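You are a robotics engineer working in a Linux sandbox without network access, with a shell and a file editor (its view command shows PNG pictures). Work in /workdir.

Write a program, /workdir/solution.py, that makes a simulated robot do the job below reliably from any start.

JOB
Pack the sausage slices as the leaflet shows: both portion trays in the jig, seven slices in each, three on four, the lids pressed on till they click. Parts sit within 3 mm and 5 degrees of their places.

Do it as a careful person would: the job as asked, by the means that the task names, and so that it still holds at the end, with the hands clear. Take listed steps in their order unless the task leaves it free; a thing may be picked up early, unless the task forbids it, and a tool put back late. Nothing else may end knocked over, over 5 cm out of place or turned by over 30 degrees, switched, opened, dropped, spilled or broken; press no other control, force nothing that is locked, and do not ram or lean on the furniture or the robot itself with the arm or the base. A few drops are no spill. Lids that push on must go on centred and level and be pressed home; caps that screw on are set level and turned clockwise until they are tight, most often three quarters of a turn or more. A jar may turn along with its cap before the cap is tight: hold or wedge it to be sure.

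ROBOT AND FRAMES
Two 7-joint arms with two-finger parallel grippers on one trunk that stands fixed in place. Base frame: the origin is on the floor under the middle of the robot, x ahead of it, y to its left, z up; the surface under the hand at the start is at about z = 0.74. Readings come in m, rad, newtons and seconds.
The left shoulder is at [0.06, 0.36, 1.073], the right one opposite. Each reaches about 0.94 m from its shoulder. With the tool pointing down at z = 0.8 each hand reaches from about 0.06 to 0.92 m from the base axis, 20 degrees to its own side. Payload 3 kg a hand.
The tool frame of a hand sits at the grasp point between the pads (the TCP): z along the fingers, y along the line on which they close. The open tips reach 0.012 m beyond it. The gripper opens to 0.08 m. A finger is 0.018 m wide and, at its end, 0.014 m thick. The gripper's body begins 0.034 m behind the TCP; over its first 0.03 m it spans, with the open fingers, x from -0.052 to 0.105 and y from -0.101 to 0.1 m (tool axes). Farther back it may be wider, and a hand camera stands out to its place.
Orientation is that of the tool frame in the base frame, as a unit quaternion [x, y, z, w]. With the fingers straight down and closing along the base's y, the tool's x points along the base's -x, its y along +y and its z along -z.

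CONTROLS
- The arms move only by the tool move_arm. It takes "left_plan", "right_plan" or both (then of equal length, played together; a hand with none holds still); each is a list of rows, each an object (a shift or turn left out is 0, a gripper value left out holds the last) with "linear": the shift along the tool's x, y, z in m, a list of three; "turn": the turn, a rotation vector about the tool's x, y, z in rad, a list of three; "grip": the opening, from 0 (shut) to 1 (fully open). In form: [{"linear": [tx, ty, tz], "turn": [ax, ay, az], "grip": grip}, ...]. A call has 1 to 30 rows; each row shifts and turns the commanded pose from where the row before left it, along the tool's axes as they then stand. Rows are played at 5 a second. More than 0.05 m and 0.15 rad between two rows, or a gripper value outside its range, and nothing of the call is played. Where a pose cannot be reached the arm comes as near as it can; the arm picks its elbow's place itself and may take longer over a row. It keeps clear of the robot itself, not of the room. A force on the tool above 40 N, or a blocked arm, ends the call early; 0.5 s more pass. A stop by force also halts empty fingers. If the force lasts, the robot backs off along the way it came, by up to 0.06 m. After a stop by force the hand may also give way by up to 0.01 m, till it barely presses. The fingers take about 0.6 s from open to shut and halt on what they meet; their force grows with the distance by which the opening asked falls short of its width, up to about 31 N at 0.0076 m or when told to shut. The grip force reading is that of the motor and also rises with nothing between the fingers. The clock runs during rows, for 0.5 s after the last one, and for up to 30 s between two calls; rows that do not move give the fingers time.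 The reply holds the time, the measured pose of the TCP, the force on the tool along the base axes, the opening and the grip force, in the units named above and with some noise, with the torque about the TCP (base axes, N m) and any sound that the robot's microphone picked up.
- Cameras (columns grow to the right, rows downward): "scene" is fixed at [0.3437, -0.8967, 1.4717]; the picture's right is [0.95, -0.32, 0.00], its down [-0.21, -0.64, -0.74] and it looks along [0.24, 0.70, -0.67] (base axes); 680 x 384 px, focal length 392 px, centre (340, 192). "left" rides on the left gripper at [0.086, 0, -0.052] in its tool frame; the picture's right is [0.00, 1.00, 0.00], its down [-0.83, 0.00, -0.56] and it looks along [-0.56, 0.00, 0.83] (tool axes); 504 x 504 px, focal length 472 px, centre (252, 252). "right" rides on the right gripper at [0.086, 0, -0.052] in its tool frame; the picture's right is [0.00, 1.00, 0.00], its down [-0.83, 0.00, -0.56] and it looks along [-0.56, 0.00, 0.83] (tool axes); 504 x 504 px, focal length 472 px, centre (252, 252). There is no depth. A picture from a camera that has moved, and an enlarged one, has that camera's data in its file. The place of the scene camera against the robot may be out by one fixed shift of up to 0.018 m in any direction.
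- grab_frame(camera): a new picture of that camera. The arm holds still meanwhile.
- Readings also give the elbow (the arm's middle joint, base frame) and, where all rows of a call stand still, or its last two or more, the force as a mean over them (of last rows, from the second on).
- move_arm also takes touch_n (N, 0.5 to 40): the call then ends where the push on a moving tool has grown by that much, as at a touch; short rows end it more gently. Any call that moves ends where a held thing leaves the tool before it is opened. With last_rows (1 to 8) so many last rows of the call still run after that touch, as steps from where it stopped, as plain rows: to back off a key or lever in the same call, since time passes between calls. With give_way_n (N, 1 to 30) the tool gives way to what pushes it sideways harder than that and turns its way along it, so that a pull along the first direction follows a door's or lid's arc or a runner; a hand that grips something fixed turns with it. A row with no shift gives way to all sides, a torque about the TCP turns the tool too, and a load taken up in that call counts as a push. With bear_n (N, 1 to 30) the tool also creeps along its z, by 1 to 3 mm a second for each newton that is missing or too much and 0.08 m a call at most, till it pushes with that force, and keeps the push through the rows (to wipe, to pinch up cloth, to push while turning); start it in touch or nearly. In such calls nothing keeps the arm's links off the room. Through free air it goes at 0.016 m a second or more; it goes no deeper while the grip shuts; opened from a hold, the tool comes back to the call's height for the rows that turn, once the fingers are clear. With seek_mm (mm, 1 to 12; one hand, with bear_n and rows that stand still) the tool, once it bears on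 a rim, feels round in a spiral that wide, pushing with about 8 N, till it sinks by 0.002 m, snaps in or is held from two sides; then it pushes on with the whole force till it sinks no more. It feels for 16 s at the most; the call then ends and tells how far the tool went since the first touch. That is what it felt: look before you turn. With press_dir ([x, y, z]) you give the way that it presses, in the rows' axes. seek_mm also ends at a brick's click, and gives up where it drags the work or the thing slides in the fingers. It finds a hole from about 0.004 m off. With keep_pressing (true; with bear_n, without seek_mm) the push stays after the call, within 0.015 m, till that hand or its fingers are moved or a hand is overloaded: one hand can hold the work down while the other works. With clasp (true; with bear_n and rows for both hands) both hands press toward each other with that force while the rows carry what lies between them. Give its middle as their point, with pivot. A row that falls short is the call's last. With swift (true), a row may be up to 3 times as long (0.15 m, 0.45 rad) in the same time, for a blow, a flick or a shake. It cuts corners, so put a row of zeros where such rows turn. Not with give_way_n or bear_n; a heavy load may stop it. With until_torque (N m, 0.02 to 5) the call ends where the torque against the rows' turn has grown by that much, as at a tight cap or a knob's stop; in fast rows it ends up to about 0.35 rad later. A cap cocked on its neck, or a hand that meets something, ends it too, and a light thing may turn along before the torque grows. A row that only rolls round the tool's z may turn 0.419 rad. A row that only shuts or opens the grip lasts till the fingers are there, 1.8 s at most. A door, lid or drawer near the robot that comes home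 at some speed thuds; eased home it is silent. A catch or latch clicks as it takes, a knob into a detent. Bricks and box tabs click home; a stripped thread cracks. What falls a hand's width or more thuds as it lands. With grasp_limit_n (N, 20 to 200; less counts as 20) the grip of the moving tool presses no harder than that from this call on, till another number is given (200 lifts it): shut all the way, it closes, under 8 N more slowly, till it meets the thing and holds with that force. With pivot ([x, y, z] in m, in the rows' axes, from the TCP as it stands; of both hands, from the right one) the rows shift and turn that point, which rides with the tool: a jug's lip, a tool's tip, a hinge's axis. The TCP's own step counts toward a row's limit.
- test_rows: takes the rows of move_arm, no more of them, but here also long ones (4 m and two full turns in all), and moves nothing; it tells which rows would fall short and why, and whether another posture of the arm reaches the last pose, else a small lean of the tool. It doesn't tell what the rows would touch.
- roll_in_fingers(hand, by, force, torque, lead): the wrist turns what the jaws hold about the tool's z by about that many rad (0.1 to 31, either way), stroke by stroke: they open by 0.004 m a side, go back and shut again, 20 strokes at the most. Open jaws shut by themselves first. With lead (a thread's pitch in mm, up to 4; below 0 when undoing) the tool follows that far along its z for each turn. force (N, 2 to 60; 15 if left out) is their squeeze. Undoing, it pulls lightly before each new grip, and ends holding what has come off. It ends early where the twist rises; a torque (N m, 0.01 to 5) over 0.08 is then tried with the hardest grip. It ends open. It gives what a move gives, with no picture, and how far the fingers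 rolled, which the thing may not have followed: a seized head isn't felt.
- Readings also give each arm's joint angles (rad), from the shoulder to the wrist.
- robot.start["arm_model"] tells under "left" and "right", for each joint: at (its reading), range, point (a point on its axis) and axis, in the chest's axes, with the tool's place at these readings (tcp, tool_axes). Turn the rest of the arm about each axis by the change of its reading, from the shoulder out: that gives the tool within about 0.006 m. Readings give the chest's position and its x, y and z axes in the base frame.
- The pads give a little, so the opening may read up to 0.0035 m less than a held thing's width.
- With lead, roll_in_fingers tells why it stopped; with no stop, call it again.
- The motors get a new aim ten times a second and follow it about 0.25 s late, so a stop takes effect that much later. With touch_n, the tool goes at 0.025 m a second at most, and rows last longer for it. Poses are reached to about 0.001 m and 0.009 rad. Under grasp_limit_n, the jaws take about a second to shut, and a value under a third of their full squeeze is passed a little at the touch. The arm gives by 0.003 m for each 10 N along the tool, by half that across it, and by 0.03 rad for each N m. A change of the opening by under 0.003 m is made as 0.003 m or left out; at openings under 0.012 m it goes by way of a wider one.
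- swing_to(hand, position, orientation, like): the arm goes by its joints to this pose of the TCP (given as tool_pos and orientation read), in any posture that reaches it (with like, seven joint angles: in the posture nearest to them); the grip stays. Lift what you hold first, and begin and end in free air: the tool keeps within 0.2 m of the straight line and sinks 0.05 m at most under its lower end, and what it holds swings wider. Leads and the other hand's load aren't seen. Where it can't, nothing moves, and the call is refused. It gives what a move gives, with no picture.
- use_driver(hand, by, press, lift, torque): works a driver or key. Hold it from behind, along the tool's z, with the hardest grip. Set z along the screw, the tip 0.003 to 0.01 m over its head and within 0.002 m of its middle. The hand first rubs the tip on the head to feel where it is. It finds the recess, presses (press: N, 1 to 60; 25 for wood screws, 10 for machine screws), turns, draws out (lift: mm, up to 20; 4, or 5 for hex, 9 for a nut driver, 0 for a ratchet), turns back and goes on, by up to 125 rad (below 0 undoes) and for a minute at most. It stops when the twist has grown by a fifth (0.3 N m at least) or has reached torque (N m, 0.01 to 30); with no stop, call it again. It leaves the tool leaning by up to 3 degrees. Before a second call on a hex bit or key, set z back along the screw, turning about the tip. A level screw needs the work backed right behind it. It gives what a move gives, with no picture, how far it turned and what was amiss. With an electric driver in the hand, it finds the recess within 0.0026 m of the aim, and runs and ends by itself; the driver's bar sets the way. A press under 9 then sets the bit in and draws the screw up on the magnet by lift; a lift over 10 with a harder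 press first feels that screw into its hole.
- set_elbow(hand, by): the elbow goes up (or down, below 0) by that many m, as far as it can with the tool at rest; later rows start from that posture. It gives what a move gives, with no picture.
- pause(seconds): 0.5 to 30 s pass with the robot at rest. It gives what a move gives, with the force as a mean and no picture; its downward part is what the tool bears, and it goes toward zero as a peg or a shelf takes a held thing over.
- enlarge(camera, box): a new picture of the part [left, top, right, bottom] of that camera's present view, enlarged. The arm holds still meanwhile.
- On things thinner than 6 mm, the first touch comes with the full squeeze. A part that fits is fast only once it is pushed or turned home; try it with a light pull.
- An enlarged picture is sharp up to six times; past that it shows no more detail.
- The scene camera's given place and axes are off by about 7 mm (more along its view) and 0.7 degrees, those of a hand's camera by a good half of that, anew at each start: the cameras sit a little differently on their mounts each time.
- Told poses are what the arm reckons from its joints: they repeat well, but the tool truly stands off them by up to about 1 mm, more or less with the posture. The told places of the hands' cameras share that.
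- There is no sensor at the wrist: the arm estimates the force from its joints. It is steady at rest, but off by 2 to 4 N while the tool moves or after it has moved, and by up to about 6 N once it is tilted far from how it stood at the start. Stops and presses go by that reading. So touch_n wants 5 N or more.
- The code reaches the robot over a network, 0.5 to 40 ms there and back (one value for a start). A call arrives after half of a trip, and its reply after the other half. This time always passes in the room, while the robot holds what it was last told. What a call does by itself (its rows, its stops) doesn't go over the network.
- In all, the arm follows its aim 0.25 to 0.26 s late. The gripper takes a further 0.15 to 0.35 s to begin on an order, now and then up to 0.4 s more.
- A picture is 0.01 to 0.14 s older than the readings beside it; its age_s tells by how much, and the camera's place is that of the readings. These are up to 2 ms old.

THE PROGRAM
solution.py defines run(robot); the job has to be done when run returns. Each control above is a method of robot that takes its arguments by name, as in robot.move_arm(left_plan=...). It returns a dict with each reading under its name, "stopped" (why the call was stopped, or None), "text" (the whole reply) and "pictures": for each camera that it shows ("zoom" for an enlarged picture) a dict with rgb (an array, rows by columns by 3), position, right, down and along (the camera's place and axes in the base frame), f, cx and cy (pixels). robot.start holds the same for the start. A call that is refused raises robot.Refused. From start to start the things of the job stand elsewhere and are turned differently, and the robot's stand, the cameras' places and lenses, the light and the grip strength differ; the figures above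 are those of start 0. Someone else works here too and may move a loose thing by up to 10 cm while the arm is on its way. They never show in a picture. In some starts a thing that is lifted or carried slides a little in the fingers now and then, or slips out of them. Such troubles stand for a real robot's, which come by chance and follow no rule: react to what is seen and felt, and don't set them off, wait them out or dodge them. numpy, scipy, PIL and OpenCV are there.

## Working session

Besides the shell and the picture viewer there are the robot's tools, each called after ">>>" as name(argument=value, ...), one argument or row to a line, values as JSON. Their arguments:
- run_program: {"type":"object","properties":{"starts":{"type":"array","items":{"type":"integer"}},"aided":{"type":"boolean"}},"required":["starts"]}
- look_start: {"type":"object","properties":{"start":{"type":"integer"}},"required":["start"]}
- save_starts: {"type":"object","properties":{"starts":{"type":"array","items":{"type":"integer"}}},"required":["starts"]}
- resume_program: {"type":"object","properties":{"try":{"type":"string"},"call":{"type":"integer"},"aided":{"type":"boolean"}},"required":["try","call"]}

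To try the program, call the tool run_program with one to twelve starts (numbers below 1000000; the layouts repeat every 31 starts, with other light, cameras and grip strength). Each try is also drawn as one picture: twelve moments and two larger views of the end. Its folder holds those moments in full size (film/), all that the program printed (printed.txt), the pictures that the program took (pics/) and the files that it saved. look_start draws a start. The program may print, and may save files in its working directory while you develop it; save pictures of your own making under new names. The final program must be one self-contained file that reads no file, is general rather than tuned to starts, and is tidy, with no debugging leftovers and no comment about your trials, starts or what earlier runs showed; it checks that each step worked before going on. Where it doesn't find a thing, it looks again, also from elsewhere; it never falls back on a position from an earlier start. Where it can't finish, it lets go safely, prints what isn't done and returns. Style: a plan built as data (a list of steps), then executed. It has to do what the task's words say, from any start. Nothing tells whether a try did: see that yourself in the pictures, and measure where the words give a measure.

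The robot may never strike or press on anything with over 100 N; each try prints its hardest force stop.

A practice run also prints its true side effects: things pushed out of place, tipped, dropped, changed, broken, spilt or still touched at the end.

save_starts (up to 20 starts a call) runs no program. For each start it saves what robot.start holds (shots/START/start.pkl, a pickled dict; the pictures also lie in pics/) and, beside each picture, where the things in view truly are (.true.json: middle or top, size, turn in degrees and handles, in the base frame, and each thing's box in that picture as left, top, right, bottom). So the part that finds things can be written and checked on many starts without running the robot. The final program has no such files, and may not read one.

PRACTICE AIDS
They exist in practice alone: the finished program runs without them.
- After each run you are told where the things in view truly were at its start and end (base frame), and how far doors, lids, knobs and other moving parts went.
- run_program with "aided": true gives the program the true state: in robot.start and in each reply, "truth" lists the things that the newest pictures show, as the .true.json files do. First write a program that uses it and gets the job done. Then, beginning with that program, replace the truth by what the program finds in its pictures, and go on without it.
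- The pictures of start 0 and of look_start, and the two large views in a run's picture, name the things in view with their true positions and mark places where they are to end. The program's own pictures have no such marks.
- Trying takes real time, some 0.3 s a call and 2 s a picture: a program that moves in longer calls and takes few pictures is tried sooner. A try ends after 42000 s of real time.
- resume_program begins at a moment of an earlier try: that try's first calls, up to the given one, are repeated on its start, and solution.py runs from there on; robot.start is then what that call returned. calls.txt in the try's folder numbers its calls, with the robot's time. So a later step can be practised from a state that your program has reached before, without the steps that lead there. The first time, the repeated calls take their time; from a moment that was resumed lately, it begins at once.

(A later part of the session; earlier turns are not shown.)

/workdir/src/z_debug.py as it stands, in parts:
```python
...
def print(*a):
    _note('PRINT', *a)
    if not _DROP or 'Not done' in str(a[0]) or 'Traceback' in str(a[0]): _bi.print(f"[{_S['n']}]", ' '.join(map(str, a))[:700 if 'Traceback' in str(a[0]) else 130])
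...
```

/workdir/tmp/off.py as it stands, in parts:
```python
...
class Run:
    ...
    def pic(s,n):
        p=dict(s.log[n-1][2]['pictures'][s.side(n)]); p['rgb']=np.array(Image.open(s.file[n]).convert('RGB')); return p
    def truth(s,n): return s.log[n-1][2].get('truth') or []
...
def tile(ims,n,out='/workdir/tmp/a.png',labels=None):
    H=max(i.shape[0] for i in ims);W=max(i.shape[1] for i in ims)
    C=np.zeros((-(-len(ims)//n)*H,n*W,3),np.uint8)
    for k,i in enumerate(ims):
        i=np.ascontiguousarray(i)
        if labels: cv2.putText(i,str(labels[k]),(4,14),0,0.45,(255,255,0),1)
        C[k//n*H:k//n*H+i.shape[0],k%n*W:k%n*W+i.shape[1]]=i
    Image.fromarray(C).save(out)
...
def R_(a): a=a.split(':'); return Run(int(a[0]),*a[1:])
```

```bash
cd /workdir && cat src/e_job.py src/z_debug.py
```

```text
# ---------------------------------------------------------------- the job

# layer is 0 or 1; index counts slices from the middle of the tray.
Step = namedtuple("Step", "action side layer index", defaults=(None, None, None))
SIDES = ("right", "left")
LAYERS = [(-1.5, 1.5, -0.5, 0.5), (-1, 1, 0)]
PLAN = (
    [Step("calibrate", side) for side in SIDES]
    + [Step("survey")]
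    + [Step("load_tray", side) for side in SIDES]
    + [Step("lay_slice", side, layer, index) for layer in (0, 1) for side in SIDES for index in LAYERS[layer]]
    + [Step(action, side) for side in SIDES for action in ("set_lid", "press_lid")]
    + [Step("stand_clear")]
)
MOST_TROUBLES = 8           # for one step


def misfit(pose, goal):
    """How far a pose is from its goal, as a share of what the job allows."""
    return max(pose.distance(goal) / 0.003, abs(wrap(pose.yaw - goal.yaw, np.pi)) / np.radians(5))


class Packer(Handler):
    """Carries out the steps of the plan, and puts right what goes wrong between them."""

    def __init__(self, robot):
        super().__init__(robot)
        self.done = {}          # for each finished step, the thing that it packed or None
        self.seats = {side: Pose([0, SIGN[side] * POCKET_Y, 0]) for side in SIDES}     # the trays in the jig's frame
        self.unchecked = set()  # the sides whose packs were touched since the last look into them

    def pending(self):
        return [step for step in PLAN if step not in self.done]

    def pack(self, side):
        return {step: thing for step, thing in self.done.items() if thing and step.side == side}

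    def loose(self, shape):
        return [thing for thing in self.things
                if thing.shape is shape and not thing.astray and thing not in self.done.values()]

    def place(self, arm, step):
        """Where the thing of a step belongs, as this arm finds it."""
        if step.action == "load_tray":
            return arm.jig @ Pose([0, SIGN[step.side] * POCKET_Y, 0])
        if step.action == "lay_slice":
            inside = Pose.of([step.index * PITCH, 0, PLATE + (step.layer + 0.5) * SLICE_THICKNESS], -np.pi / 2)
        else:
            inside = Pose([0, 0, LID_HOME])
        return arm.jig @ self.seats[step.side] @ inside

    def servers(self, side):
        """The arms that reach all of a pack, the readier first."""
        return [arm for arm in self.arms_by_readiness() if arm.side == side or all(
            arm.stretch(arm.jig @ self.seats[side] @ Pose([x, 0, 0.02])) < arm.STRETCH for x in (-0.06, 0.06))]

    def find_jig(self):
        for arm in self.arms.values():
            for view in self.lookouts(arm):
                for glimpse in search(view, JIG, self.table + PLATE, 4, 0.01, seen=0.5):
                    pose = self.sight(arm, JIG, glimpse.pose, 0.38, 0.01)
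                    if pose is not None:
                        return Pose.of(pose.p, wrap(pose.yaw, np.pi))
        raise Trouble("the jig wasn't found")

    def fetch(self, shape, plans):
        """Take the loose thing with the cheapest of the plans (cost, grasp, goal); returns that goal."""
        def cheapest(things, arms):
            options = [plan for thing in things for grasp in self.grasps(thing, arms) for plan in plans(grasp)]
            if not options:
                for thing in things[:1]:
                    thing.astray = True
                raise Trouble(f"there is no way to take a {shape.name}")
            return min(options, key=lambda plan: plan[0])[1:]

        grasp, _ = cheapest(self.loose(shape), self.arms.values())
        arm, thing = grasp.arm, grasp.thing
        if shape is SLICE:
            self.hover(grasp)
            result = measure([arm.look()], shape, thing.pose, 0.01)
            pose = result.pose if result.good(0.5, 0.6) else None
        else:
            pose = self.sight(arm, shape, thing.pose, 0.25)
        if pose is not None:
            thing.pose = pose
            grasp, goal = cheapest([thing], [arm])
            self.hover(grasp)
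            result = measure([arm.look()], shape, pose, 0.004)
            if result.good(0.1, 0.5) and result.pose.distance(pose) < 0.007:
                self.take(grasp)
                return goal
        thing.astray = True
        raise Trouble(f"a {shape.name} is no longer where it was seen")

    def fetch_for(self, shape, step):
        """Take a tray or a lid, which may go in either way round; returns its goal."""
        def plans(grasp):
            arm, thing = grasp.arm, grasp.thing
            for goal in self.place(arm, step).both_ways():
                put = goal @ thing.pose.inverse() @ grasp.aim
                if arm.reaches(put) and put.tilt > -0.15:
                    yield (grasp.cost + 5 * thing.pose.distance(goal) + 0.3 * abs(arm.turn(grasp.aim, put))
                           + put.lean - 10 * (thing.rescues > 0)), grasp, goal

        return self.fetch(shape, plans)

    # The steps.

    def calibrate(self, step):
        """Find the jig and its height with one arm, and how that arm's camera sits on its mount."""
        arm, sign = self.arms[step.side], SIGN[step.side]
        jig = self.things[0].pose if self.things else self.find_jig()
        probe = jig @ Pose([0, sign * POCKET_Y, TIP])
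        self.travel(arm, probe.shifted(z=0.035), NARROW_OPENING)
        if not arm.feel(probe.shifted(z=-0.02), step=0.002):
            raise Trouble("the jig's plate wasn't felt")
        jig = jig.at(arm.hand.z - TIP)
        self.table = jig.z - PLATE
        views = []
        for yaw, tilt, distance in JIG_VIEWS:
            point = jig.apply([0, sign * (0.09 if distance < 0.28 else 0.01), 0])
            aim = arm.viewing(point, distance, -sign * np.radians(yaw), tilt)
            if arm.reaches(aim):
                self.travel(arm, aim, FULL_OPENING)
                views.append(arm.look())
                for post in JIG_POSTS:
                    views[-1].hide(jig.apply(post))
        result = fit(views, JIG, jig, [0.02, 0.02, 0, 0, 0, 0.05], 0.016, arm.mount)
        if len(views) < 4 or not result.good(0.25, 0.75):
            arm.mount[:] = 0
            raise Trouble(f"the {arm.side} camera couldn't be calibrated")
        arm.jig = result.pose
        self.things = [Thing(JIG, result.pose)]

    def survey(self, _):
        """Find the trays, slices, lids and steel sheets. What isn't seen counts as astray and is looked for next."""
        views = [view for arm in self.arms_by_readiness() for view in self.lookouts(arm)]
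        for shape, count in ((TRAY, 2), (SLICE, 14), (LID, 2)):
            z = self.table + RESTING_HEIGHT[shape.name]
            fits = distinct([result for view in views for result in search(view, shape, z, count + 1)])[:count]
            self.things += [Thing(shape, result.pose) for result in fits]
            self.things += [Thing(shape, self.things[0].pose, astray=True) for _ in range(count - len(fits))]
        self.spots = sorted((thing.pose for thing in self.loose(SLICE)), key=lambda pose: pose.p[1])
        for row in (self.spots[:7], self.spots[-7:]) if len(self.spots) >= 7 else ():
            x, y, _ = np.array([spot.p for spot in row]).T
            guess = Pose.of([x.mean(), y.mean(), self.table], -np.polyfit(y, x, 1)[0])
            self.things.append(Thing(SHEET, measure(views, SHEET, guess, 0.014).pose))
        self.spots += [tray.pose.at(self.table + SLICE_THICKNESS / 2) for tray in self.loose(TRAY)]

    def load_tray(self, step):
        goal = self.fetch_for(TRAY, step)
        arm, put = self.load.arm, goal @ self.load.hold.inverse()
        self.carry(put)
        arm.settle(put.at(arm.hand.z))
        arm.feel(put.shifted(z=0.016))
        arm.feel(put.shifted(z=-0.004), step=0.002)
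        tray = self.release(0.02)
        probe = self.place(arm, step) @ Pose([PITCH / 2, 0, PLATE + TIP])
        if not arm.reaches(probe):
            probe = probe.both_ways()[1]
        self.travel(arm, probe.shifted(z=0.05), NARROW_OPENING)
        arm.feel(probe.shifted(z=0.016))
        arm.feel(probe.shifted(z=-0.005), step=0.002)
        if arm.hand.z > probe.z + 0.002:
            raise Trouble("the tray doesn't sit on the jig's plate")
        tray.astray = False
        self.unchecked.add(step.side)
        return tray

    def lay_slice(self, step):
        def plans(grasp):
            arm, goal = grasp.arm, self.place(grasp.arm, step)
            hold = grasp.aim.inverse() @ grasp.thing.pose
            if (arm in self.servers(step.side) and hold.lean < 0.02 and abs(hold.p[0]) < 0.003
                    and abs(arm.wrist_turn(goal @ hold.inverse())) < arm.WRIST_SWING - 0.2):
                yield grasp.cost, grasp, goal
            else:
                yield grasp.cost + 3, grasp, None

        for _ in range(4):
            goal = self.fetch(SLICE, plans)
            if goal is not None:
                break
            self.set_down(self.servers(step.side))
        else:
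            raise Trouble("no slice could be taken upright")
        arm, floor = self.load.arm, goal.z - (step.layer + 0.5) * SLICE_THICKNESS
        at_end = abs(step.index) > 1
        if at_end:
            goal = goal @ Pose([0, -np.sign(step.index) * 0.01525, 0])
        # The tips stay over the slices that lie beside the place.
        tips = floor + (0.0075 if at_end else 0.022 if step.index == 0 else 0.0125 if step.layer else 0.0118)
        self.carry((goal @ self.load.hold.inverse()).levelled())
        arm.lower((goal @ self.measure_load().inverse()).levelled().at(tips + TIP), 0.003)
        self.unchecked.add(step.side)
        thing = self.release(0.039)
        if at_end:
            self.push_to_end(arm, step, floor)
        thing.astray = False
        return thing

    def push_to_end(self, arm, step, floor):
        """A finger doesn't fit between an end slice and the wall, so the slice is pushed the last of the way."""
        tray = arm.jig @ self.seats[step.side]
        start = Pose.of([*tray.p[:2], floor + 0.0065 + TIP], arm.hand.yaw)
        arm.rise(floor + 0.028 + TIP)
        arm.move(start.at(arm.hand.z), opening=NARROW_OPENING)
        arm.lower(start, 0.002)
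        way = abs(step.index) * PITCH + 0.0005 - SLICE_WIDTH / 2 - FINGER - arm.reading("gripper_width") / 2
        outward = np.sign(step.index) * tray.R[:, 0]
        arm.feel(start.shifted(*way * outward), 12)
        arm.move(start.shifted(*(way - 0.004) * outward).shifted(z=0.002))

    def set_lid(self, step):
        goal = self.fetch_for(LID, step)
        arm = self.load.arm
        self.carry(goal @ self.load.hold.inverse())
        put = goal @ self.measure_load().inverse()
        arm.settle(put.at(arm.hand.z))
        for each in self.arms.values():
            each.clicked = False
        arm.feel(put.shifted(z=0.01))
        arm.feel(put, 6, 0.002)
        lid = self.release()
        pose = goal if self.clicked else self.sight(arm, LID, goal, 0.19, 0.004)
        if pose is None or misfit(pose, goal) > 1 or pose.z > goal.z + 0.005:
            raise Trouble("the lid doesn't lie centred on its tray")
        lid.astray = False
        return lid

    def press_lid(self, step):
        """Press with the finger tips, a little harder each time, till the lid clicks; then centre the pack."""
        arm, lid = self.servers(step.side)[0], self.done[Step("set_lid", step.side)]
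        home = self.place(arm, step)
        for x in (0, -0.045, 0.045):
            if not self.clicked:
                self.press(arm, home @ Pose([x, 0, TIP]))
        if not self.clicked:
            self.lose(Step("set_lid", step.side), "the lid didn't click")
        goal = self.place(arm, Step("load_tray", step.side)).at(home.z)
        for _ in range(3):
            pose = self.sight(arm, LID, goal, 0.19)
            if pose is None or misfit(pose, goal) < 0.45:
                break
            lid.pose = pose
            self.shift(lid, goal)

    def press(self, arm, aim):
        aim = min(filter(arm.reaches, aim.both_ways()), key=lambda way: abs(arm.turn(arm.hand, way)), default=aim)
        self.travel(arm, aim.shifted(z=0.025), NARROW_OPENING)
        arm.settle(aim.shifted(z=0.025))
        arm.feel(aim.shifted(z=-0.003), 6, 0.002)
        for _ in range(20):
            if arm.clicked or arm.reading("contact_force")[2] > 33:
                break
            arm.play(arm.rows(arm.hand.shifted(z=-0.001), 0.01) + [{}, {}])
        arm.move(aim.shifted(z=0.025), 0.01)

    def stand_clear(self, _):
        for arm in self.arms.values():
            self.park(arm)

    # Between the steps.

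    def put_right(self):
        """Deal with a thing left in the hand, with things astray and with packs that were touched."""
        if self.load:
            self.load.arm.wait()
            if self.load.arm.holding:
                self.set_down(self.arms.values())
            else:
                self.release()
        for thing in self.things:
            for _ in range(5):
                if thing.astray:
                    self.rescue(thing)
            if thing.astray:
                raise Trouble(f"a {thing.shape.name} couldn't be got free")
        for side in sorted(self.unchecked):
            self.check_pack(side)
            self.unchecked.remove(side)

    def lose(self, step, why):
        self.done.pop(step).astray = True
        raise Trouble(why)

    def rescue(self, thing):
        """Find a thing that fell or was moved. A slice goes back on a sheet; if it is hemmed in, it is first dragged."""
        thing.rescues += 1
        self.locate(thing)
        self.unchecked |= {side for side in SIDES if self.pack(side) and Step("set_lid", side) not in self.done
                           and thing.pose.distance(self.pack(side)[Step("load_tray", side)].pose) < 0.2}
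        if thing.shape is not SLICE:
            thing.astray = False
            return
        grasp = min(self.grasps(thing, self.arms.values()), key=lambda grasp: grasp.cost, default=None)
        gaps = [step for step in self.pending() if step.action == "lay_slice"
                and coincide(thing.pose, self.place(self.arms["right"], step))]
        if grasp and thing.rescues % 3:
            self.hover(grasp)
            self.take(grasp)
            self.set_down(self.arms.values())
        elif gaps:
            self.done[gaps[0]], thing.astray = thing, False
        else:
            self.drag(thing, self.room_for(thing))

    def check_pack(self, side):
        """Look down into an open pack, and nudge the tray and the slices till they are well within their bounds."""
        nudges, pack = Counter(), self.pack(side)
        while pack:
            arm = self.servers(side)[0]
            view = self.look_at(arm, (arm.jig @ self.seats[side]).apply([0, 0, 0.02]), 0.215)
            off = [step for step in pack if self.measure_packed(arm, view, step) > 0.5 and nudges[step] < 3]
            if not off:
                break
            step, thing = off[0], pack[off[0]]
            nudges[step] += 1
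            if thing.shape is TRAY:
                self.shift(thing, self.place(arm, step))
            else:
                self.drag(thing, self.place(arm, step) @ thing.pose.inverse())
        for step in nudges:
            if pack[step].shape is SLICE and misfit(pack[step].pose, self.place(arm, step)) > 1:
                self.lose(step, "a slice won't stay in its place")

    def measure_packed(self, arm, view, step):
        """Measure the thing that a step packed; returns its misfit."""
        thing, goal = self.done[step], self.place(arm, step)
        if thing.shape is TRAY:
            result = measure([view], TRAY, goal, 0.005)
            if result.good(0.5, 0.6):
                self.seats[step.side] = arm.jig.inverse() @ result.pose
            elif len(self.pack(step.side)) == 1:
                self.lose(step, "the tray isn't seen in its pocket")
            thing.pose = arm.jig @ self.seats[step.side]
            return misfit(thing.pose, goal) if result.good(0.5, 0.6) else 0.0
        if step.layer == 0 and any(step._replace(layer=1, index=step.index + half) in self.done for half in (-0.5, 0.5)):
            thing.pose = goal
            return 0.0
        result = best_fit([view], SLICE, [goal, goal @ Pose([0, 0.005, 0]), goal @ Pose([0, -0.005, 0])],
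                          [0.006, 0.006, 0, 0, 0, 0.1], 0.005)
        if not result.good(0.5, 0.45):
            self.lose(step, "a slice isn't seen in its place")
        thing.pose = result.pose
        return misfit(thing.pose, goal)

    def give_up(self):
        """Lay down what is held, right where it is, and take the hands away."""
        try:
            if self.load:
                arm = self.load.arm
                arm.feel(arm.hand.at(self.table + TIP))
                self.release()
            self.stand_clear(None)
        except Trouble as trouble:
            print(trouble)


def run(robot):
    packer = Packer(robot)
    troubles = Counter()
    while packer.pending():
        try:
            packer.put_right()
            step = packer.pending()[0]
            packer.done[step] = getattr(packer, step.action)(step)
        except Trouble as trouble:
            step = packer.pending()[0]
            print(f"{describe(step)}: {trouble}")
            troubles[step] += 1
            if troubles[step] > MOST_TROUBLES:
                packer.give_up()
                print("Not done:", "; ".join(map(describe, packer.pending())))
                return


def describe(step):
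    return " ".join(str(part) for part in step if part is not None)


# ================================================================ development logging
import pickle as _pk, time as _time, traceback as _tb, builtins as _bi
np.set_printoptions(precision=4, suppress=True, linewidth=170)
_LOG = []; _OUT = []; _S = dict(truth=[], n=0, pic=0, quiet=0, packer=None, drops=0); _STRAYS = []
_DROP = {'slice':0.3,'tray':0.5,'lid':0.5,'each':1,'late':0,'seed':0}
def _note(*a): _OUT.append(f"[{_S['n']:4d}] " + ' '.join(str(x) for x in a))
def print(*a):
    _note('PRINT', *a)
    if not _DROP or 'Not done' in str(a[0]) or 'Traceback' in str(a[0]): _bi.print(f"[{_S['n']}]", ' '.join(map(str, a))[:700 if 'Traceback' in str(a[0]) else 130])
def _r(v, k=1000, d=1): return np.round(np.array(v, float) * k, d).tolist()
def _ang(p): return _r([p.yaw, p.tilt, p.roll], 57.3, 0)
def _true(name, p):
    T = [t for t in _S['truth'] or [] if name in t['name'] and (name != 'tray' or 'lid' not in t['name']) and 'sheet' not in t['name']]
    return min(T, key=lambda t: np.linalg.norm(np.array(t['centre']) - p), default=None)
def _err(shape, pose):
    mid = pose.apply([0, 0, dict(tray=0.016, lid=-0.011).get(shape.name, 0)])
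    t = _true(shape.name, mid)
    if t is None: return ''
    c = np.array(t['centre'])
    if np.linalg.norm(c - mid) > 0.06: return 'no truth'
    dy = np.degrees(np.arctan2(pose.R[1, 0], pose.R[0, 0])) - t['yaw'] - (0 if shape.name == 'slice' else 90)
    return f"ERR {_r(mid - c)} {wrap(dy, 360 if shape.name == 'slice' else 180):.1f} tilt {np.degrees(pose.lean):.0f}/{t['tilt']}"
class _Proxy:
    def __init__(s, r):
        s.r = r; s.start = r.start; s.Refused = r.Refused; _S['truth'] = r.start.get('truth')
        s.rng = np.random.default_rng(int(abs(r.start['right_tool_pos'][0]) * 1e5) + _DROP.get('seed', 0))
    def __getattr__(s, name):
        def call(**k):
            _S['n'] += 1
            P = _S['packer']; dropped = False
            h = 'left' if 'left_plan' in k else 'right'
            if name == 'move_arm' and P and P.load and _S.get('carrying') and len(k[h + '_plan']) > 3 and 'touch_n' not in k:
                rows = k[h + '_plan']; t = P.load.thing; far = len(rows) > 7
                if getattr(t, 'drops', 0) < _DROP.get('each', 1) and s.rng.random() < _DROP.get(t.shape.name, 0) * (1 if far else 0.1):
                    i = int(s.rng.integers(int(_DROP.get('late', 0) * len(rows)), len(rows) - 1)); t.drops = getattr(t, 'drops', 0) + 1
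                    rows = [dict(w) for w in rows[:i + 2]]; rows[max(i - 1, 0)]['grip'] = (P.load.arm.reading('gripper_width') + 0.014) / FULL_OPENING
                    k = {h + '_plan': rows}; dropped = True
            r = getattr(s.r, name)(**k)
            if dropped: r = dict(r, stopped='TEST DROP left the tool'); _S['drops'] += 1
            if r.get('truth') is not None: _S['truth'] = r['truth']
            rec = dict(r)
            if r.get('pictures'):
                _S['pic'] = _S['n']
                rec['pictures'] = {c: {a: b for a, b in p.items() if a != 'rgb'} for c, p in r['pictures'].items()}
            _LOG.append((name, k, rec))
            if name == 'move_arm':
                extra = [l for l in r['text'].split('\n') if not l.startswith(('time_s', 'left', 'right', 'chest', 'truth', 'stopped'))]
                if extra or r['stopped']: _note('   ', h, 'STOP' if r['stopped'] else '', (r['stopped'] or '')[:150], extra or '', _r(r[h + '_tool_pos']), r[h + '_contact_force'], r[h + '_gripper_width'])
            return r
        return call
def _wrap_method(cls, name, after=None, before=None):
    f = getattr(cls, name)
    def g(self, *a, **k):
        if before: before(self, *a)
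        elif after is None: _note(name, *[describe(x)[len(x.action):] if isinstance(x, Step) else x.shape.name if isinstance(x, Thing) else getattr(x, 'side', x) for x in a if isinstance(x, (str, Step, Arm, Thing))])
        r = f(self, *a, **k)
        if after: after(self, r, *a)
        return r
    setattr(cls, name, g)
def _logged(name, loud):
    f = globals()[name]
    def g(*a, **k):
        _S['quiet'] += 1
        try: r = f(*a, **k)
        finally: _S['quiet'] -= 1
        if loud and not _S['quiet']:
            guess = a[2][0] if isinstance(a[2], list) else a[2]
            _note(f"    {name} {a[1].name} moved {_r(r.pose.p - guess.p)} {wrap(r.pose.yaw - guess.yaw) * 57.3:.1f} seen {r.seen:.2f} sup {r.support:.2f}", _err(a[1], r.pose))
        return r
    globals()[name] = g
for _n in ('fit', 'best_fit', 'measure'): _logged(_n, True)
for _n in ('search', 'find_stray'): _logged(_n, False)
_fs = find_stray
def find_stray(views, shape, z, known):
    t = _time.time(); r = _fs(views, shape, z, known)
    _STRAYS.append(dict(n=_S['n'], shape=shape.name, z=z, known=[(p.p, p.R) for p in known], found=r and (r.p, r.R)))
    _note(f"    stray {shape.name} {_time.time() - t:.0f}s", *(['NONE'] if r is None else [_r(r.p, d=0), _ang(r), _err(shape, r)]))
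    return r
for _n in ('calibrate', 'survey', 'load_tray', 'lay_slice', 'set_lid', 'press_lid', 'set_down', 'rescue', 'check_pack', 'give_up'): _wrap_method(Packer, _n)
_wrap_method(Packer, '__init__', lambda s, r, *a: _S.update(packer=s))
_wrap_method(Packer, 'calibrate', lambda s, r, st: _note('    mount', _r(s.arms[st.side].mount), 'jig', _r(s.arms[st.side].jig.p), round(s.arms[st.side].jig.yaw, 4)))
_wrap_method(Packer, 'survey', lambda s, r, *a: _note('    found', dict(Counter(t.shape.name for t in s.things if not t.astray))))
_wrap_method(Packer, 'pinch', lambda s, r, g: _note('    pinch', g.arm.reading('gripper_width'), g.arm.reading('finger_force')),
             lambda s, g: _note('    grasp', g.arm.side, _r(g.aim.p, d=0), _ang(g.aim), 'open', g.opening, 'hold', _r((g.aim.inverse() @ g.thing.pose).p, d=0)))
_wrap_method(Packer, 'drag', None, lambda s, t, m: _note('    DRAG', _r(t.pose.p, d=0), _r((m @ t.pose).p - t.pose.p), round(m.yaw * 57.3, 1)))
_wrap_method(Packer, 'shift', None, lambda s, t, g: _note('    SHIFT', t.shape.name, _r(g.p - t.pose.p)))
_carry = Packer.carry
def _c(self, aim):
    _S['carrying'] = True
    try: return _carry(self, aim)
    finally: _S['carrying'] = False
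Packer.carry = _c
_run = run
def run(robot):
    t = _time.time()
    try: _run(_Proxy(robot))
    except Exception:
        print(_tb.format_exc()[-700:] + 'Traceback')
    finally:
        _note('real', round(_time.time() - t), 's', 'drops', _S['drops'])
        open('notes.txt', 'w').write('\n'.join(_OUT) + '\n')
        _pk.dump(({k: v for k, v in robot.start.items() if k != 'pictures'}, _LOG), open('log.pkl', 'wb'))
        _pk.dump(_STRAYS, open('strays.pkl', 'wb'))
```

```bash
cd /workdir && ls; ls tries 2>/dev/null; cat tmp/off.py; cat tmp/ed.py tmp/notes.py tmp/tp.py; df -h . | tail -1
```

```text
build.sh
lib0.py
lib1.py
old
pack.py
pics
runs
shots
solution.py
src
start0
tmp
import sys,pickle,json,time,glob
from PIL import Image
exec(open('/workdir/pack.py').read())
np.set_printoptions(precision=4,suppress=True,linewidth=170)
class Run:
    def __init__(s,n,st='*'):
        s.dir=glob.glob(f'/workdir/runs/{n:03d}_start{st}')[0]; s.start,s.log=pickle.load(open(s.dir+'/log.pkl','rb'))
        files=sorted(glob.glob(s.dir+'/pics/*.png'),key=lambda f:int(f.split('/')[-1].split('_')[0]))[3:]
        s.file=dict(zip([i+1 for i,(nm,k,r) in enumerate(s.log) if r.get('pictures')],files))
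        s.notes=open(s.dir+'/notes.txt').read().split('\n'); s.mount={}; s.jig={}
        side=None
        for l in s.notes:
            w=l[7:].split()
            if w[:1]==['calibrate']: side=w[1]
            if w[:1]==['mount']:
                s.mount[side]=np.array(eval(l[l.index('mount')+5:l.index('jig')]))/1000
                s.jig[side]=Pose.of(np.array(eval(l[l.index("jig")+3:l.rindex("]")+1]))/1000,float(w[-1]))
    def side(s,n): return s.log[n-1][1]['camera']
    def pic(s,n):
        p=dict(s.log[n-1][2]['pictures'][s.side(n)]); p['rgb']=np.array(Image.open(s.file[n]).convert('RGB')); return p
    def truth(s,n): return s.log[n-1][2].get('truth') or []
    def arm(s,n,mount=None):
        side=s.side(n); run=s
        class R:
            start=next((r for nm,k,r in s.log[n-1::-1] if nm=='move_arm'),s.start)
            def grab_frame(self,camera): return {'pictures':{camera:run.pic(n)}}
        a=Arm(R(),side); a.mount=(s.mount.get(side,np.zeros(6)) if mount is None else mount).copy(); a.jig=s.jig.get(side); return a
    def view(s,n,mount=None): return s.arm(n,mount).look()
def tpose(t):
    n=t['name']; dz=0.011 if 'lid' in n else -0.016 if 'tray' in n else 0
    return Pose.of(np.array(t["centre"])+[0,0,dz],np.radians(t['yaw']+(0 if 'slice' in n else 90)))
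def tshape(t): n=t['name']; return LID if 'lid' in n else TRAY if 'tray' in n else SLICE if 'slice' in n else None
def draw(v,items=(),scale=1,gain=1,reach=0.0015):
    im=np.clip(v.rgb*gain*(0.6+0.4*v.clear[...,None]),0,255).astype('u1'); im=cv2.resize(im,None,fx=scale,fy=scale,interpolation=cv2.INTER_CUBIC)
    for sh,pose in items:
        P,N=silhouette(v,pose.apply(sh.outline)); off,found,seen,span,sc=edges(v,sh,P,N,reach)
        for p,o,f,se,n,k in zip(v.project(P),off,found,seen,N,sc):
            ok=f and abs(o)<max(1.8,0.0008*k)
            cv2.circle(im,tuple(np.rint((p+0.5)*scale-0.5).astype(int).tolist()),1,(0,255,0) if ok else (255,255,0) if se else (0,0,255),-1)
    return im
def tile(ims,n,out='/workdir/tmp/a.png',labels=None):
    H=max(i.shape[0] for i in ims);W=max(i.shape[1] for i in ims)
    C=np.zeros((-(-len(ims)//n)*H,n*W,3),np.uint8)
    for k,i in enumerate(ims):
        i=np.ascontiguousarray(i)
        if labels: cv2.putText(i,str(labels[k]),(4,14),0,0.45,(255,255,0),1)
        C[k//n*H:k//n*H+i.shape[0],k%n*W:k%n*W+i.shape[1]]=i
    Image.fromarray(C).save(out)
def show(f): return f"{np.round(f.pose.p*1000,1)} {np.degrees(f.pose.yaw):.1f} seen {f.seen:.2f} sup {f.support:.2f}"

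def R_(a): a=a.split(':'); return Run(int(a[0]),*a[1:])
def sub(f,a,b):
    f='/workdir/src/'+f; s=open(f).read(); assert s.count(a)==1,(f,s.count(a),a); open(f,'w').write(s.replace(a,b))
import sys,glob,re
a=sys.argv[1].split(':')+['*']; d=glob.glob(f'/workdir/runs/{int(a[0]):03d}_start{a[1]}')[0]
lo,hi=(int(sys.argv[2]),int(sys.argv[3])) if len(sys.argv)>2 else (0,9999)
L=[l for l in open(d+'/notes.txt').read().split('\n') if l.startswith('[') and lo<=int(l[1:5])<=hi]
for i,l in enumerate(L):
    if len(sys.argv)<5 and ('check_pack' in l or ('best_fit slice' in l and i+1<len(L) and 'best_fit slice' in L[i+1] and L[i+1][:6]==l[:6])): continue
    l=re.sub(r'stopped in row \d+ \(\w+ hand\): ','',l); l=re.sub(r'the force on the tool changed by as much as was asked[^\[]*','touch ',l); l=re.sub(r'; the commanded pose[^\[]*',' ',l)
    l=re.sub(r' +',' ',l).replace(', ',',').replace('-0.0','0').replace('.0,',',').replace('.0]',']')
    print(l[:170])
from off import *
r=R_(sys.argv[1]); sc=float(sys.argv[3]); ns=[int(a) for a in sys.argv[4:]]
tile([cv2.resize(r.pic(n)['rgb'],None,fx=sc,fy=sc,interpolation=cv2.INTER_AREA) for n in ns],int(sys.argv[2]),labels=ns)
/dev/vda        252G  2.2G   79G   3% /
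```

```bash
cd /workdir/tmp && ls ../runs; python3 notes.py 14:2 | grep -n -E "stray|rescue|PRINT|DRAG|TEST DROP" | head -80; python3 -c "
import pickle
for d in ['014_start2','014_start5']:
    try:
        S=pickle.load(open('/workdir/runs/'+d+'/strays.pkl','rb'))
        print(d,len(S),[(s['n'],s['shape'],len(s['known'])) for s in S])
    except Exception as e: print(e)
"
```

```text
002_start1
003_start0
004_start0
005_start0
006_start0
007_start0
008_start1
009_start1
010_start0
010_start2
010_start3
010_start4
011_start0
012_start0
013_start1
013_start3
014_start2
014_start5
015_start2
016_start2
016_start3
017_start2
017_start34
32:[ 130] right STOP TEST DROP left the tool [721.7,-263.7,801] [0,0.7,-0.5] 0.0455
33:[ 130] PRINT lay_slice right 0 -1.5: the right arm was stopped: TEST DROP left the tool
34:[ 132] rescue slice
35:[ 141] stray slice 10s [762,-280,755] [-24,10,-5] ERR [-0.5,0.8,-1.1] 0.1 tilt 11/11
48:[ 175] DRAG [572,-206,753] [0.6,2.2,0] 0
65:[ 219] DRAG [690,-204,753] [-0.3,0.5,0] 3.6
69:[ 226] DRAG [688,-206,753] [0.3,0.9,0] 3.4
78:[ 245] right STOP TEST DROP left the tool [767.5,-324.7,801.3] [-0.5,0.8,-0.5] 0.0455
79:[ 245] PRINT lay_slice right 0 -0.5: the right arm was stopped: TEST DROP left the tool
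80:[ 247] rescue slice
81:[ 256] stray slice 10s [802,-349,749] [-172,-1,-7] ERR [0.1,0.1,-0.3] -0.3 tilt 7/0
106:[ 315] right STOP TEST DROP left the tool [711,-285.8,802] [-0.6,-0.9,0.1] 0.0455
107:[ 315] PRINT lay_slice left 0 -1.5: the right arm was stopped: TEST DROP left the tool
108:[ 317] rescue slice
109:[ 326] stray slice 10s [732,-322,752] [-144,10,4] ERR [0.9,0.1,-0.8] 0 tilt 11/13
136:[ 401] DRAG [573,-53,753] [0.5,1.5,0] -1.8
145:[ 420] DRAG [688,-51,753] [0.4,-0.5,0] 3.0
160:[ 451] PRINT lay_slice left 0 -0.5: the slice is no longer in the fingers
161:[ 453] rescue slice
162:[ 462] stray slice 10s NONE
163:[ 470] stray slice 10s NONE
164:[ 478] stray slice 7s NONE
165:[ 486] stray slice 10s [687,-52,761] [-83,-10,20] ERR [-0.9,-0.3,7.7] 3.6 tilt 23/0
166:[ 495] stray slice 10s [688,-53,758] [-87,-3,22] ERR [-0.4,-1.2,5] 1.5 tilt 22/0
167:[ 495] DRAG [688,-53,758] [-60,103.9,0] 0
170:[ 500] rescue slice
171:[ 510] stray slice 10s [686,-51,756] [-88,2,-1] ERR [-2,0.3,2.6] 0.5 tilt 2/0
172:[ 510] DRAG [686,-51,756] [-60,103.9,0] 0
175:[ 516] rescue slice
176:[ 526] stray slice 11s [687,-51,755] [-88,0,17] ERR [-0.4,0.4,2.4] 1.1 tilt 17/0
177:[ 526] DRAG [687,-51,755] [-80,138.6,0] 0
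180:[ 531] rescue slice
181:[ 541] stray slice 10s [687,-50,756] [-88,1,18] ERR [-1.4,0.3,3.3] 1.0 tilt 18/0
182:[ 541] DRAG [687,-50,756] [-80,138.6,0] 0
185:[ 547] rescue slice
186:[ 557] stray slice 10s [686,-50,756] [-92,0,20] ERR [-0.8,0.3,3.2] 1.3 tilt 20/0
187:[ 557] DRAG [686,-50,756] [-60,103.9,0] 0
190:[ 562] PRINT lay_slice left 0 -0.5: a slice couldn't be got free
191:[ 562] rescue slice
192:[ 572] stray slice 10s [688,-42,768] [-90,2,19] ERR [-0.8,0.2,2.7] 1.2 tilt 19/5
193:[ 572] DRAG [688,-42,768] [-14.1,-14.1,0] 0
195:[ 577] rescue slice
196:[ 587] stray slice 10s NONE
197:[ 595] stray slice 10s [822,-11,758] [-8,-7,-40] ERR [-0.2,0.9,9.3] 179.6 tilt 41/0
198:[ 603] stray slice 8s [821,-13,749] [178,-1,14] ERR [-1.2,-0.7,0.1] 1.2 tilt 14/0
199:[ 603] DRAG [821,-13,749] [19.3,5.2,0] 0
200:[ 603] PRINT lay_slice left 0 -0.5: a slice can't be reached to be dragged
201:[ 603] rescue slice
202:[ 611] stray slice 9s [821,-12,750] [178,-2,12] ERR [-1.3,-0.4,0.9] 1.0 tilt 12/0
203:[ 611] DRAG [821,-12,750] [19.3,5.2,0] 0
204:[ 611] PRINT lay_slice left 0 -0.5: a slice can't be reached to be dragged
205:[ 611] rescue slice
206:[ 619] stray slice 9s [821,-12,750] [179,-2,14] ERR [-1.3,-0.5,0.7] 1.1 tilt 14/0
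207:[ 619] DRAG [821,-12,750] [19.3,5.2,0] 0
208:[ 619] PRINT lay_slice left 0 -0.5: a slice can't be reached to be dragged
209:[ 619] rescue slice
210:[ 627] stray slice 10s [821,-12,750] [178,-2,10] ERR [-1.2,-0.3,1.3] 1.1 tilt 11/0
211:[ 627] DRAG [821,-12,750] [19.3,5.2,0] 0
212:[ 627] PRINT lay_slice left 0 -0.5: a slice can't be reached to be dragged
213:[ 627] rescue slice
214:[ 635] stray slice 10s [821,-12,749] [178,-1,11] ERR [-1.3,-0.4,0.1] 1.1 tilt 11/0
215:[ 635] DRAG [821,-12,749] [19.3,5.2,0] 0
216:[ 635] PRINT lay_slice left 0 -0.5: a slice can't be reached to be dragged
217:[ 635] rescue slice
218:[ 643] stray slice 10s [816,108,758] [5,-2,60] ERR [-1.6,-1.7,9.4] -179.8 tilt 60/0
219:[ 651] stray slice 10s [808,228,760] [9,-14,73] ERR [-0.8,-4.5,10.6] 178.9 tilt 73/0
220:[ 659] stray slice 11s [687,-53,758] [84,-1,-18] ERR [-0.9,-2.8,5.5] 178.7 tilt 18/0
221:[ 668] stray slice 10s NONE
222:[ 676] stray slice 10s [687,-205,759] [90,1,-17] ERR [-0.6,-1,6.1] 179.6 tilt 17/0
223:[ 684] stray slice 10s [650,-205,755] [-91,-1,-9] ERR [-0.4,-0.7,2.4] -1.2 tilt 9/0
224:[ 684] DRAG [650,-205,755] [19.3,5.2,0] 0
226:[ 689] rescue slice
227:[ 698] stray slice 10s [611,-205,755] [-90,1,-3] ERR [-1.7,-0.3,1.6] 0 tilt 3/0
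228:[ 698] DRAG [611,-205,755] [19.3,5.2,0] 0
230:[ 704] rescue slice
231:[ 713] stray slice 9s NONE
232:[ 721] stray slice 10s [571,-53,760] [-102,-7,-29] ERR [-1,-0.8,7.4] -2.4 tilt 30/0
233:[ 721] DRAG [571,-53,760] [20,0,0] 0
235:[ 728] rescue slice
236:[ 737] stray slice 10s [574,-55,759] [90,-6,21] ERR [-1.1,-3.1,5.7] -178.4 tilt 22/0
014_start2 44 [(141, 'slice', 13), (256, 'slice', 13), (326, 'slice', 13), (462, 'slice', 13), (470, 'slice', 13), (478, 'slice', 13), (486, 'slice', 13), (495, 'slice', 13), (510, 'slice', 13), (526, 'slice', 13), (541, 'slice', 13), (557, 'slice', 13), (572, 'slice', 13), (587, 'slice', 13), (595, 'slice', 13), (603, 'slice', 13), (611, 'slice', 13), (619, 'slice', 13), (627, 'slice', 13), (635, 'slice', 13), (643, 'slice', 13), (651, 'slice', 13), (659, 'slice', 13), (668, 'slice', 13), (676, 'slice', 13), (684, 'slice', 13), (698, 'slice', 13), (713, 'slice', 13), (721, 'slice', 13), (737, 'slice', 13), (752, 'slice', 13), (760, 'slice', 13), (774, 'slice', 13), (788, 'slice', 13), (803, 'slice', 13), (811, 'slice', 13), (820, 'slice', 13), (835, 'slice', 13), (843, 'slice', 13), (851, 'slice', 13), (860, 'slice', 13), (868, 'slice', 13), (877, 'slice', 13), (892, 'slice', 13)]
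014_start5 0 []
```

```bash
cd /workdir/tmp && python3 notes.py 14:2 425 462; python3 -c "
from off import *
r=R_('14:2')
ns=[n for n in r.file if 440<=n<=487]
print(ns)
for t in r.truth(462):
    print(t['name'],np.round(np.array(t['centre'])*1000),t['yaw'],t['tilt'])
tile([cv2.resize(r.pic(n)['rgb'],None,fx=0.6,fy=0.6,interpolation=cv2.INTER_AREA) for n in ns],5,labels=ns)
"
```

```text
[ 428] measure tray moved [0.7,0.4,0] 0.0 seen 1.00 sup 0.94 ERR [1.2,0.1,0.5] 0.3 tilt 0/0
[ 428] best_fit slice moved [-0.4,-0.6,0] -0.1 seen 1.00 sup 0.99 ERR [0.6,-0.2,0.5] 0.1 tilt 0/0
[ 428] lay_slice left 0 -0.5
[ 430] measure slice moved [0.4,-0.6,0] -0.2 seen 1.00 sup 1.00 ERR [1.2,0.3,0.1] -0.3 tilt 0/0
[ 432] measure slice moved [-0.3,0.3,0] 0 seen 1.00 sup 1.00 ERR [0.9,0.5,0.1] -0.3 tilt 0/0
[ 432] grasp right [827,-186,759] [-178,3,0] open 0.042 hold [0,0,-9]
[ 436] pinch 0.0317 6.1
[ 436] set_down
[ 443] measure slice moved [0,0.9,0] -0.1 seen 1.00 sup 1.00 ERR [0.7,0.4,0.1] -0.4 tilt 0/0
[ 445] measure slice moved [0,-0.1,0] 0 seen 1.00 sup 1.00 ERR [0.7,0.4,0.1] -0.4 tilt 0/0
[ 445] grasp right [820,-306,758] [177,0,0] open 0.046 hold [0,0,-9]
[ 449] right STOP the held thing left the tool [820.2,-305.6,758.2] [0.6,-1.6,-0.8] 0.0266
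[ 449] pinch 0.0266 20.8
[ 451] PRINT lay_slice left 0 -0.5: the slice is no longer in the fingers
[ 453] rescue slice
[ 462] stray slice 10s NONE
[443, 445, 456, 458, 460, 462, 464, 466, 468, 470, 472, 474, 476, 478, 480, 482, 484, 486]
portion tray [630. -52. 760.] -90.0 0
frozen sausage slice [814. 293. 749.] -1.0 0
frozen sausage slice [809. 232. 749.] 177.0 0
frozen sausage slice [818. 171. 749.] 4.0 0
frozen sausage slice [818. 110. 749.] -177.0 0
frozen sausage slice [817.  49. 749.] 4.0 0
frozen sausage slice [822. -12. 749.] 177.0 0
frozen sausage slice [822. -73. 749.] -3.0 0
portion tray [ 631. -204.  760.] -90.0 0
frozen sausage slice [ 819. -306.  749.] -3.0 0
frozen sausage slice [ 650. -204.  753.] -90.0 0
frozen sausage slice [ 573. -205.  753.] -89.0 0
frozen sausage slice [ 611. -205.  753.] -90.0 0
frozen sausage slice [ 688. -204.  753.] -90.0 0
frozen sausage slice [573. -53. 753.] -89.0 0
frozen sausage slice [688. -52. 753.] -90.0 0
```

View /workdir/tmp/a.png

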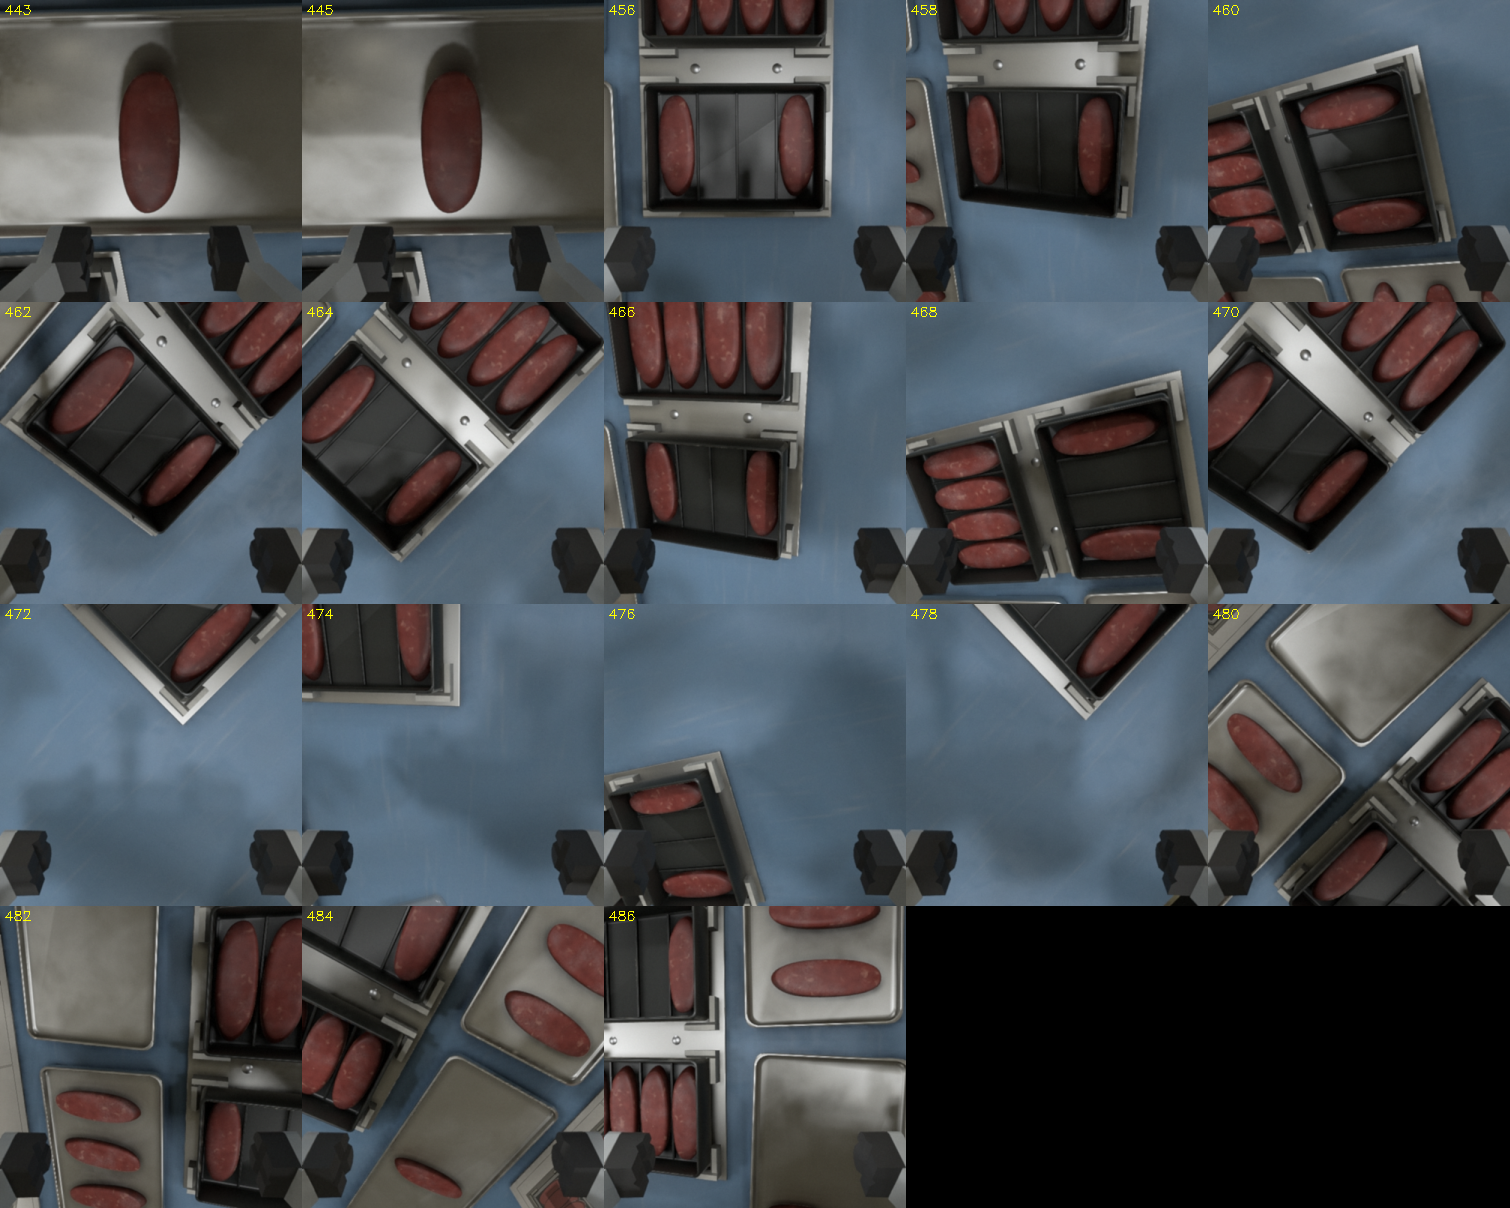

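```bash
cd /workdir/runs && for d in 00[3-9]* 01[0-4]*; do echo "== $d"; grep -h -i -E "left the tool|no longer|slid|slip" $d/notes.txt $d/printed.txt 2>/dev/null | grep -v "TEST DROP" | cut -c1-230 | head -8; done; ls 013_start1
```

```text
== 003_start0
== 004_start0
== 005_start0
== 006_start0
   STOP stopped in row 1 (right hand): the held thing left the tool; the comma
== 007_start0
== 008_start1
[  82] PRINT load_tray ['right']: a tray is no longer where it was seen
[82] load_tray ['right']: a tray is no longer where it was seen
== 009_start1
[ 292]     left STOP stopped in row 13 (left hand): the held thing left the tool; the commanded pose is now the measured one  [666.4, -19.8, 800.4] [0.7, -0.7, -0.5] 0.03
[ 292] PRINT lay_slice ['left', ('lower', 0.5)]: the left arm was stopped: stopped in row 13 (left hand): the held thing left the tool; the commanded pose is now the measured one
[292] lay_slice ['left', ('lower', 0.5)]: the left arm was stopped: stopped in row 13 (left hand): the held thing left the tool; the commanded pose is now the measured one
== 010_start0
== 010_start2
[ 108] PRINT load_tray ['left']: a tray is no longer where it was seen
[ 326]     left STOP stopped in row 2 (left hand): the held thing left the tool; the commanded pose is now the measured one ['stops so far: 2, the hardest at 47 N'] [808.9, 232.2, 758.9] [1.5, -2.5, 0.8] 0.0299
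[108] load_tray ['left']: a tray is no longer where it was seen
== 010_start3
[ 222]     right STOP stopped in row 7 (right hand): the held thing left the tool; the commanded pose is now the measured one  [666.6, -139.8, 804.0] [1.7, -0.2, -0.9] 0.0291
[ 222] PRINT lay_slice ['left', ('lower', -1.5)]: the right arm was stopped: stopped in row 7 (right hand): the held thing left the tool; the commanded pose is now the measured one
[222] lay_slice ['left', ('lower', -1.5)]: the right arm was stopped: stopped in row 7 (right hand): the held thing left the tool; the commanded pose is now the measured one
== 010_start4
[ 367]     right STOP stopped in row 4 (right hand): the held thing left the tool; the commanded pose is now the measured one  [770.1, -297.1, 805.2] [0.6, 1.0, -1.8] 0.03
[ 367] PRINT lay_slice ['right', ('upper', 1)]: the right arm was stopped: stopped in row 4 (right hand): the held thing left the tool; the commanded pose is now the measured one
[ 386] PRINT lay_slice ['right', ('upper', 1)]: a slice is no longer where it was seen
[ 421] PRINT lay_slice ['right', ('upper', 1)]: a slice is no longer where it was seen
[ 456] PRINT lay_slice ['right', ('upper', 1)]: a slice is no longer where it was seen
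[367] lay_slice ['right', ('upper', 1)]: the right arm was stopped: stopped in row 4 (right hand): the held thing left the tool; the commanded pose is now the measured one
[386] lay_slice ['right', ('upper', 1)]: a slice is no longer where it was seen
[421] lay_slice ['right', ('upper', 1)]: a slice is no longer where it was seen
== 011_start0
[ 129]     right STOP stopped in row 3 (right hand): the held thing left the tool; the commanded pose is now the measured one  [548.9, -474.7, 829.9] [-2.2, -0.2, 0.8] 0.0391
<run_path>.Trouble: the right arm was stopped: stopped in row 3 (right hand): the held thing left the tool; the commanded pose is now the measured one
<run_path>.Trouble: the right arm was stopped: stopped in row 3 (right hand): the held thing left the tool; the commanded pose is now the measured one
== 012_start0
== 013_start1
== 013_start3
== 014_start2
[ 449]     right STOP stopped in row 2 (right hand): the held thing left the tool; the commanded pose is now the measured one  [820.2, -305.6, 758.2] [0.6, -1.6, -0.8] 0.0266
[ 451] PRINT lay_slice left 0 -0.5: the slice is no longer in the fingers
== 014_start5
calls.txt
film
film.png
log.pkl
notes.txt
pics
printed.txt
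solution.py
strays.pkl
```

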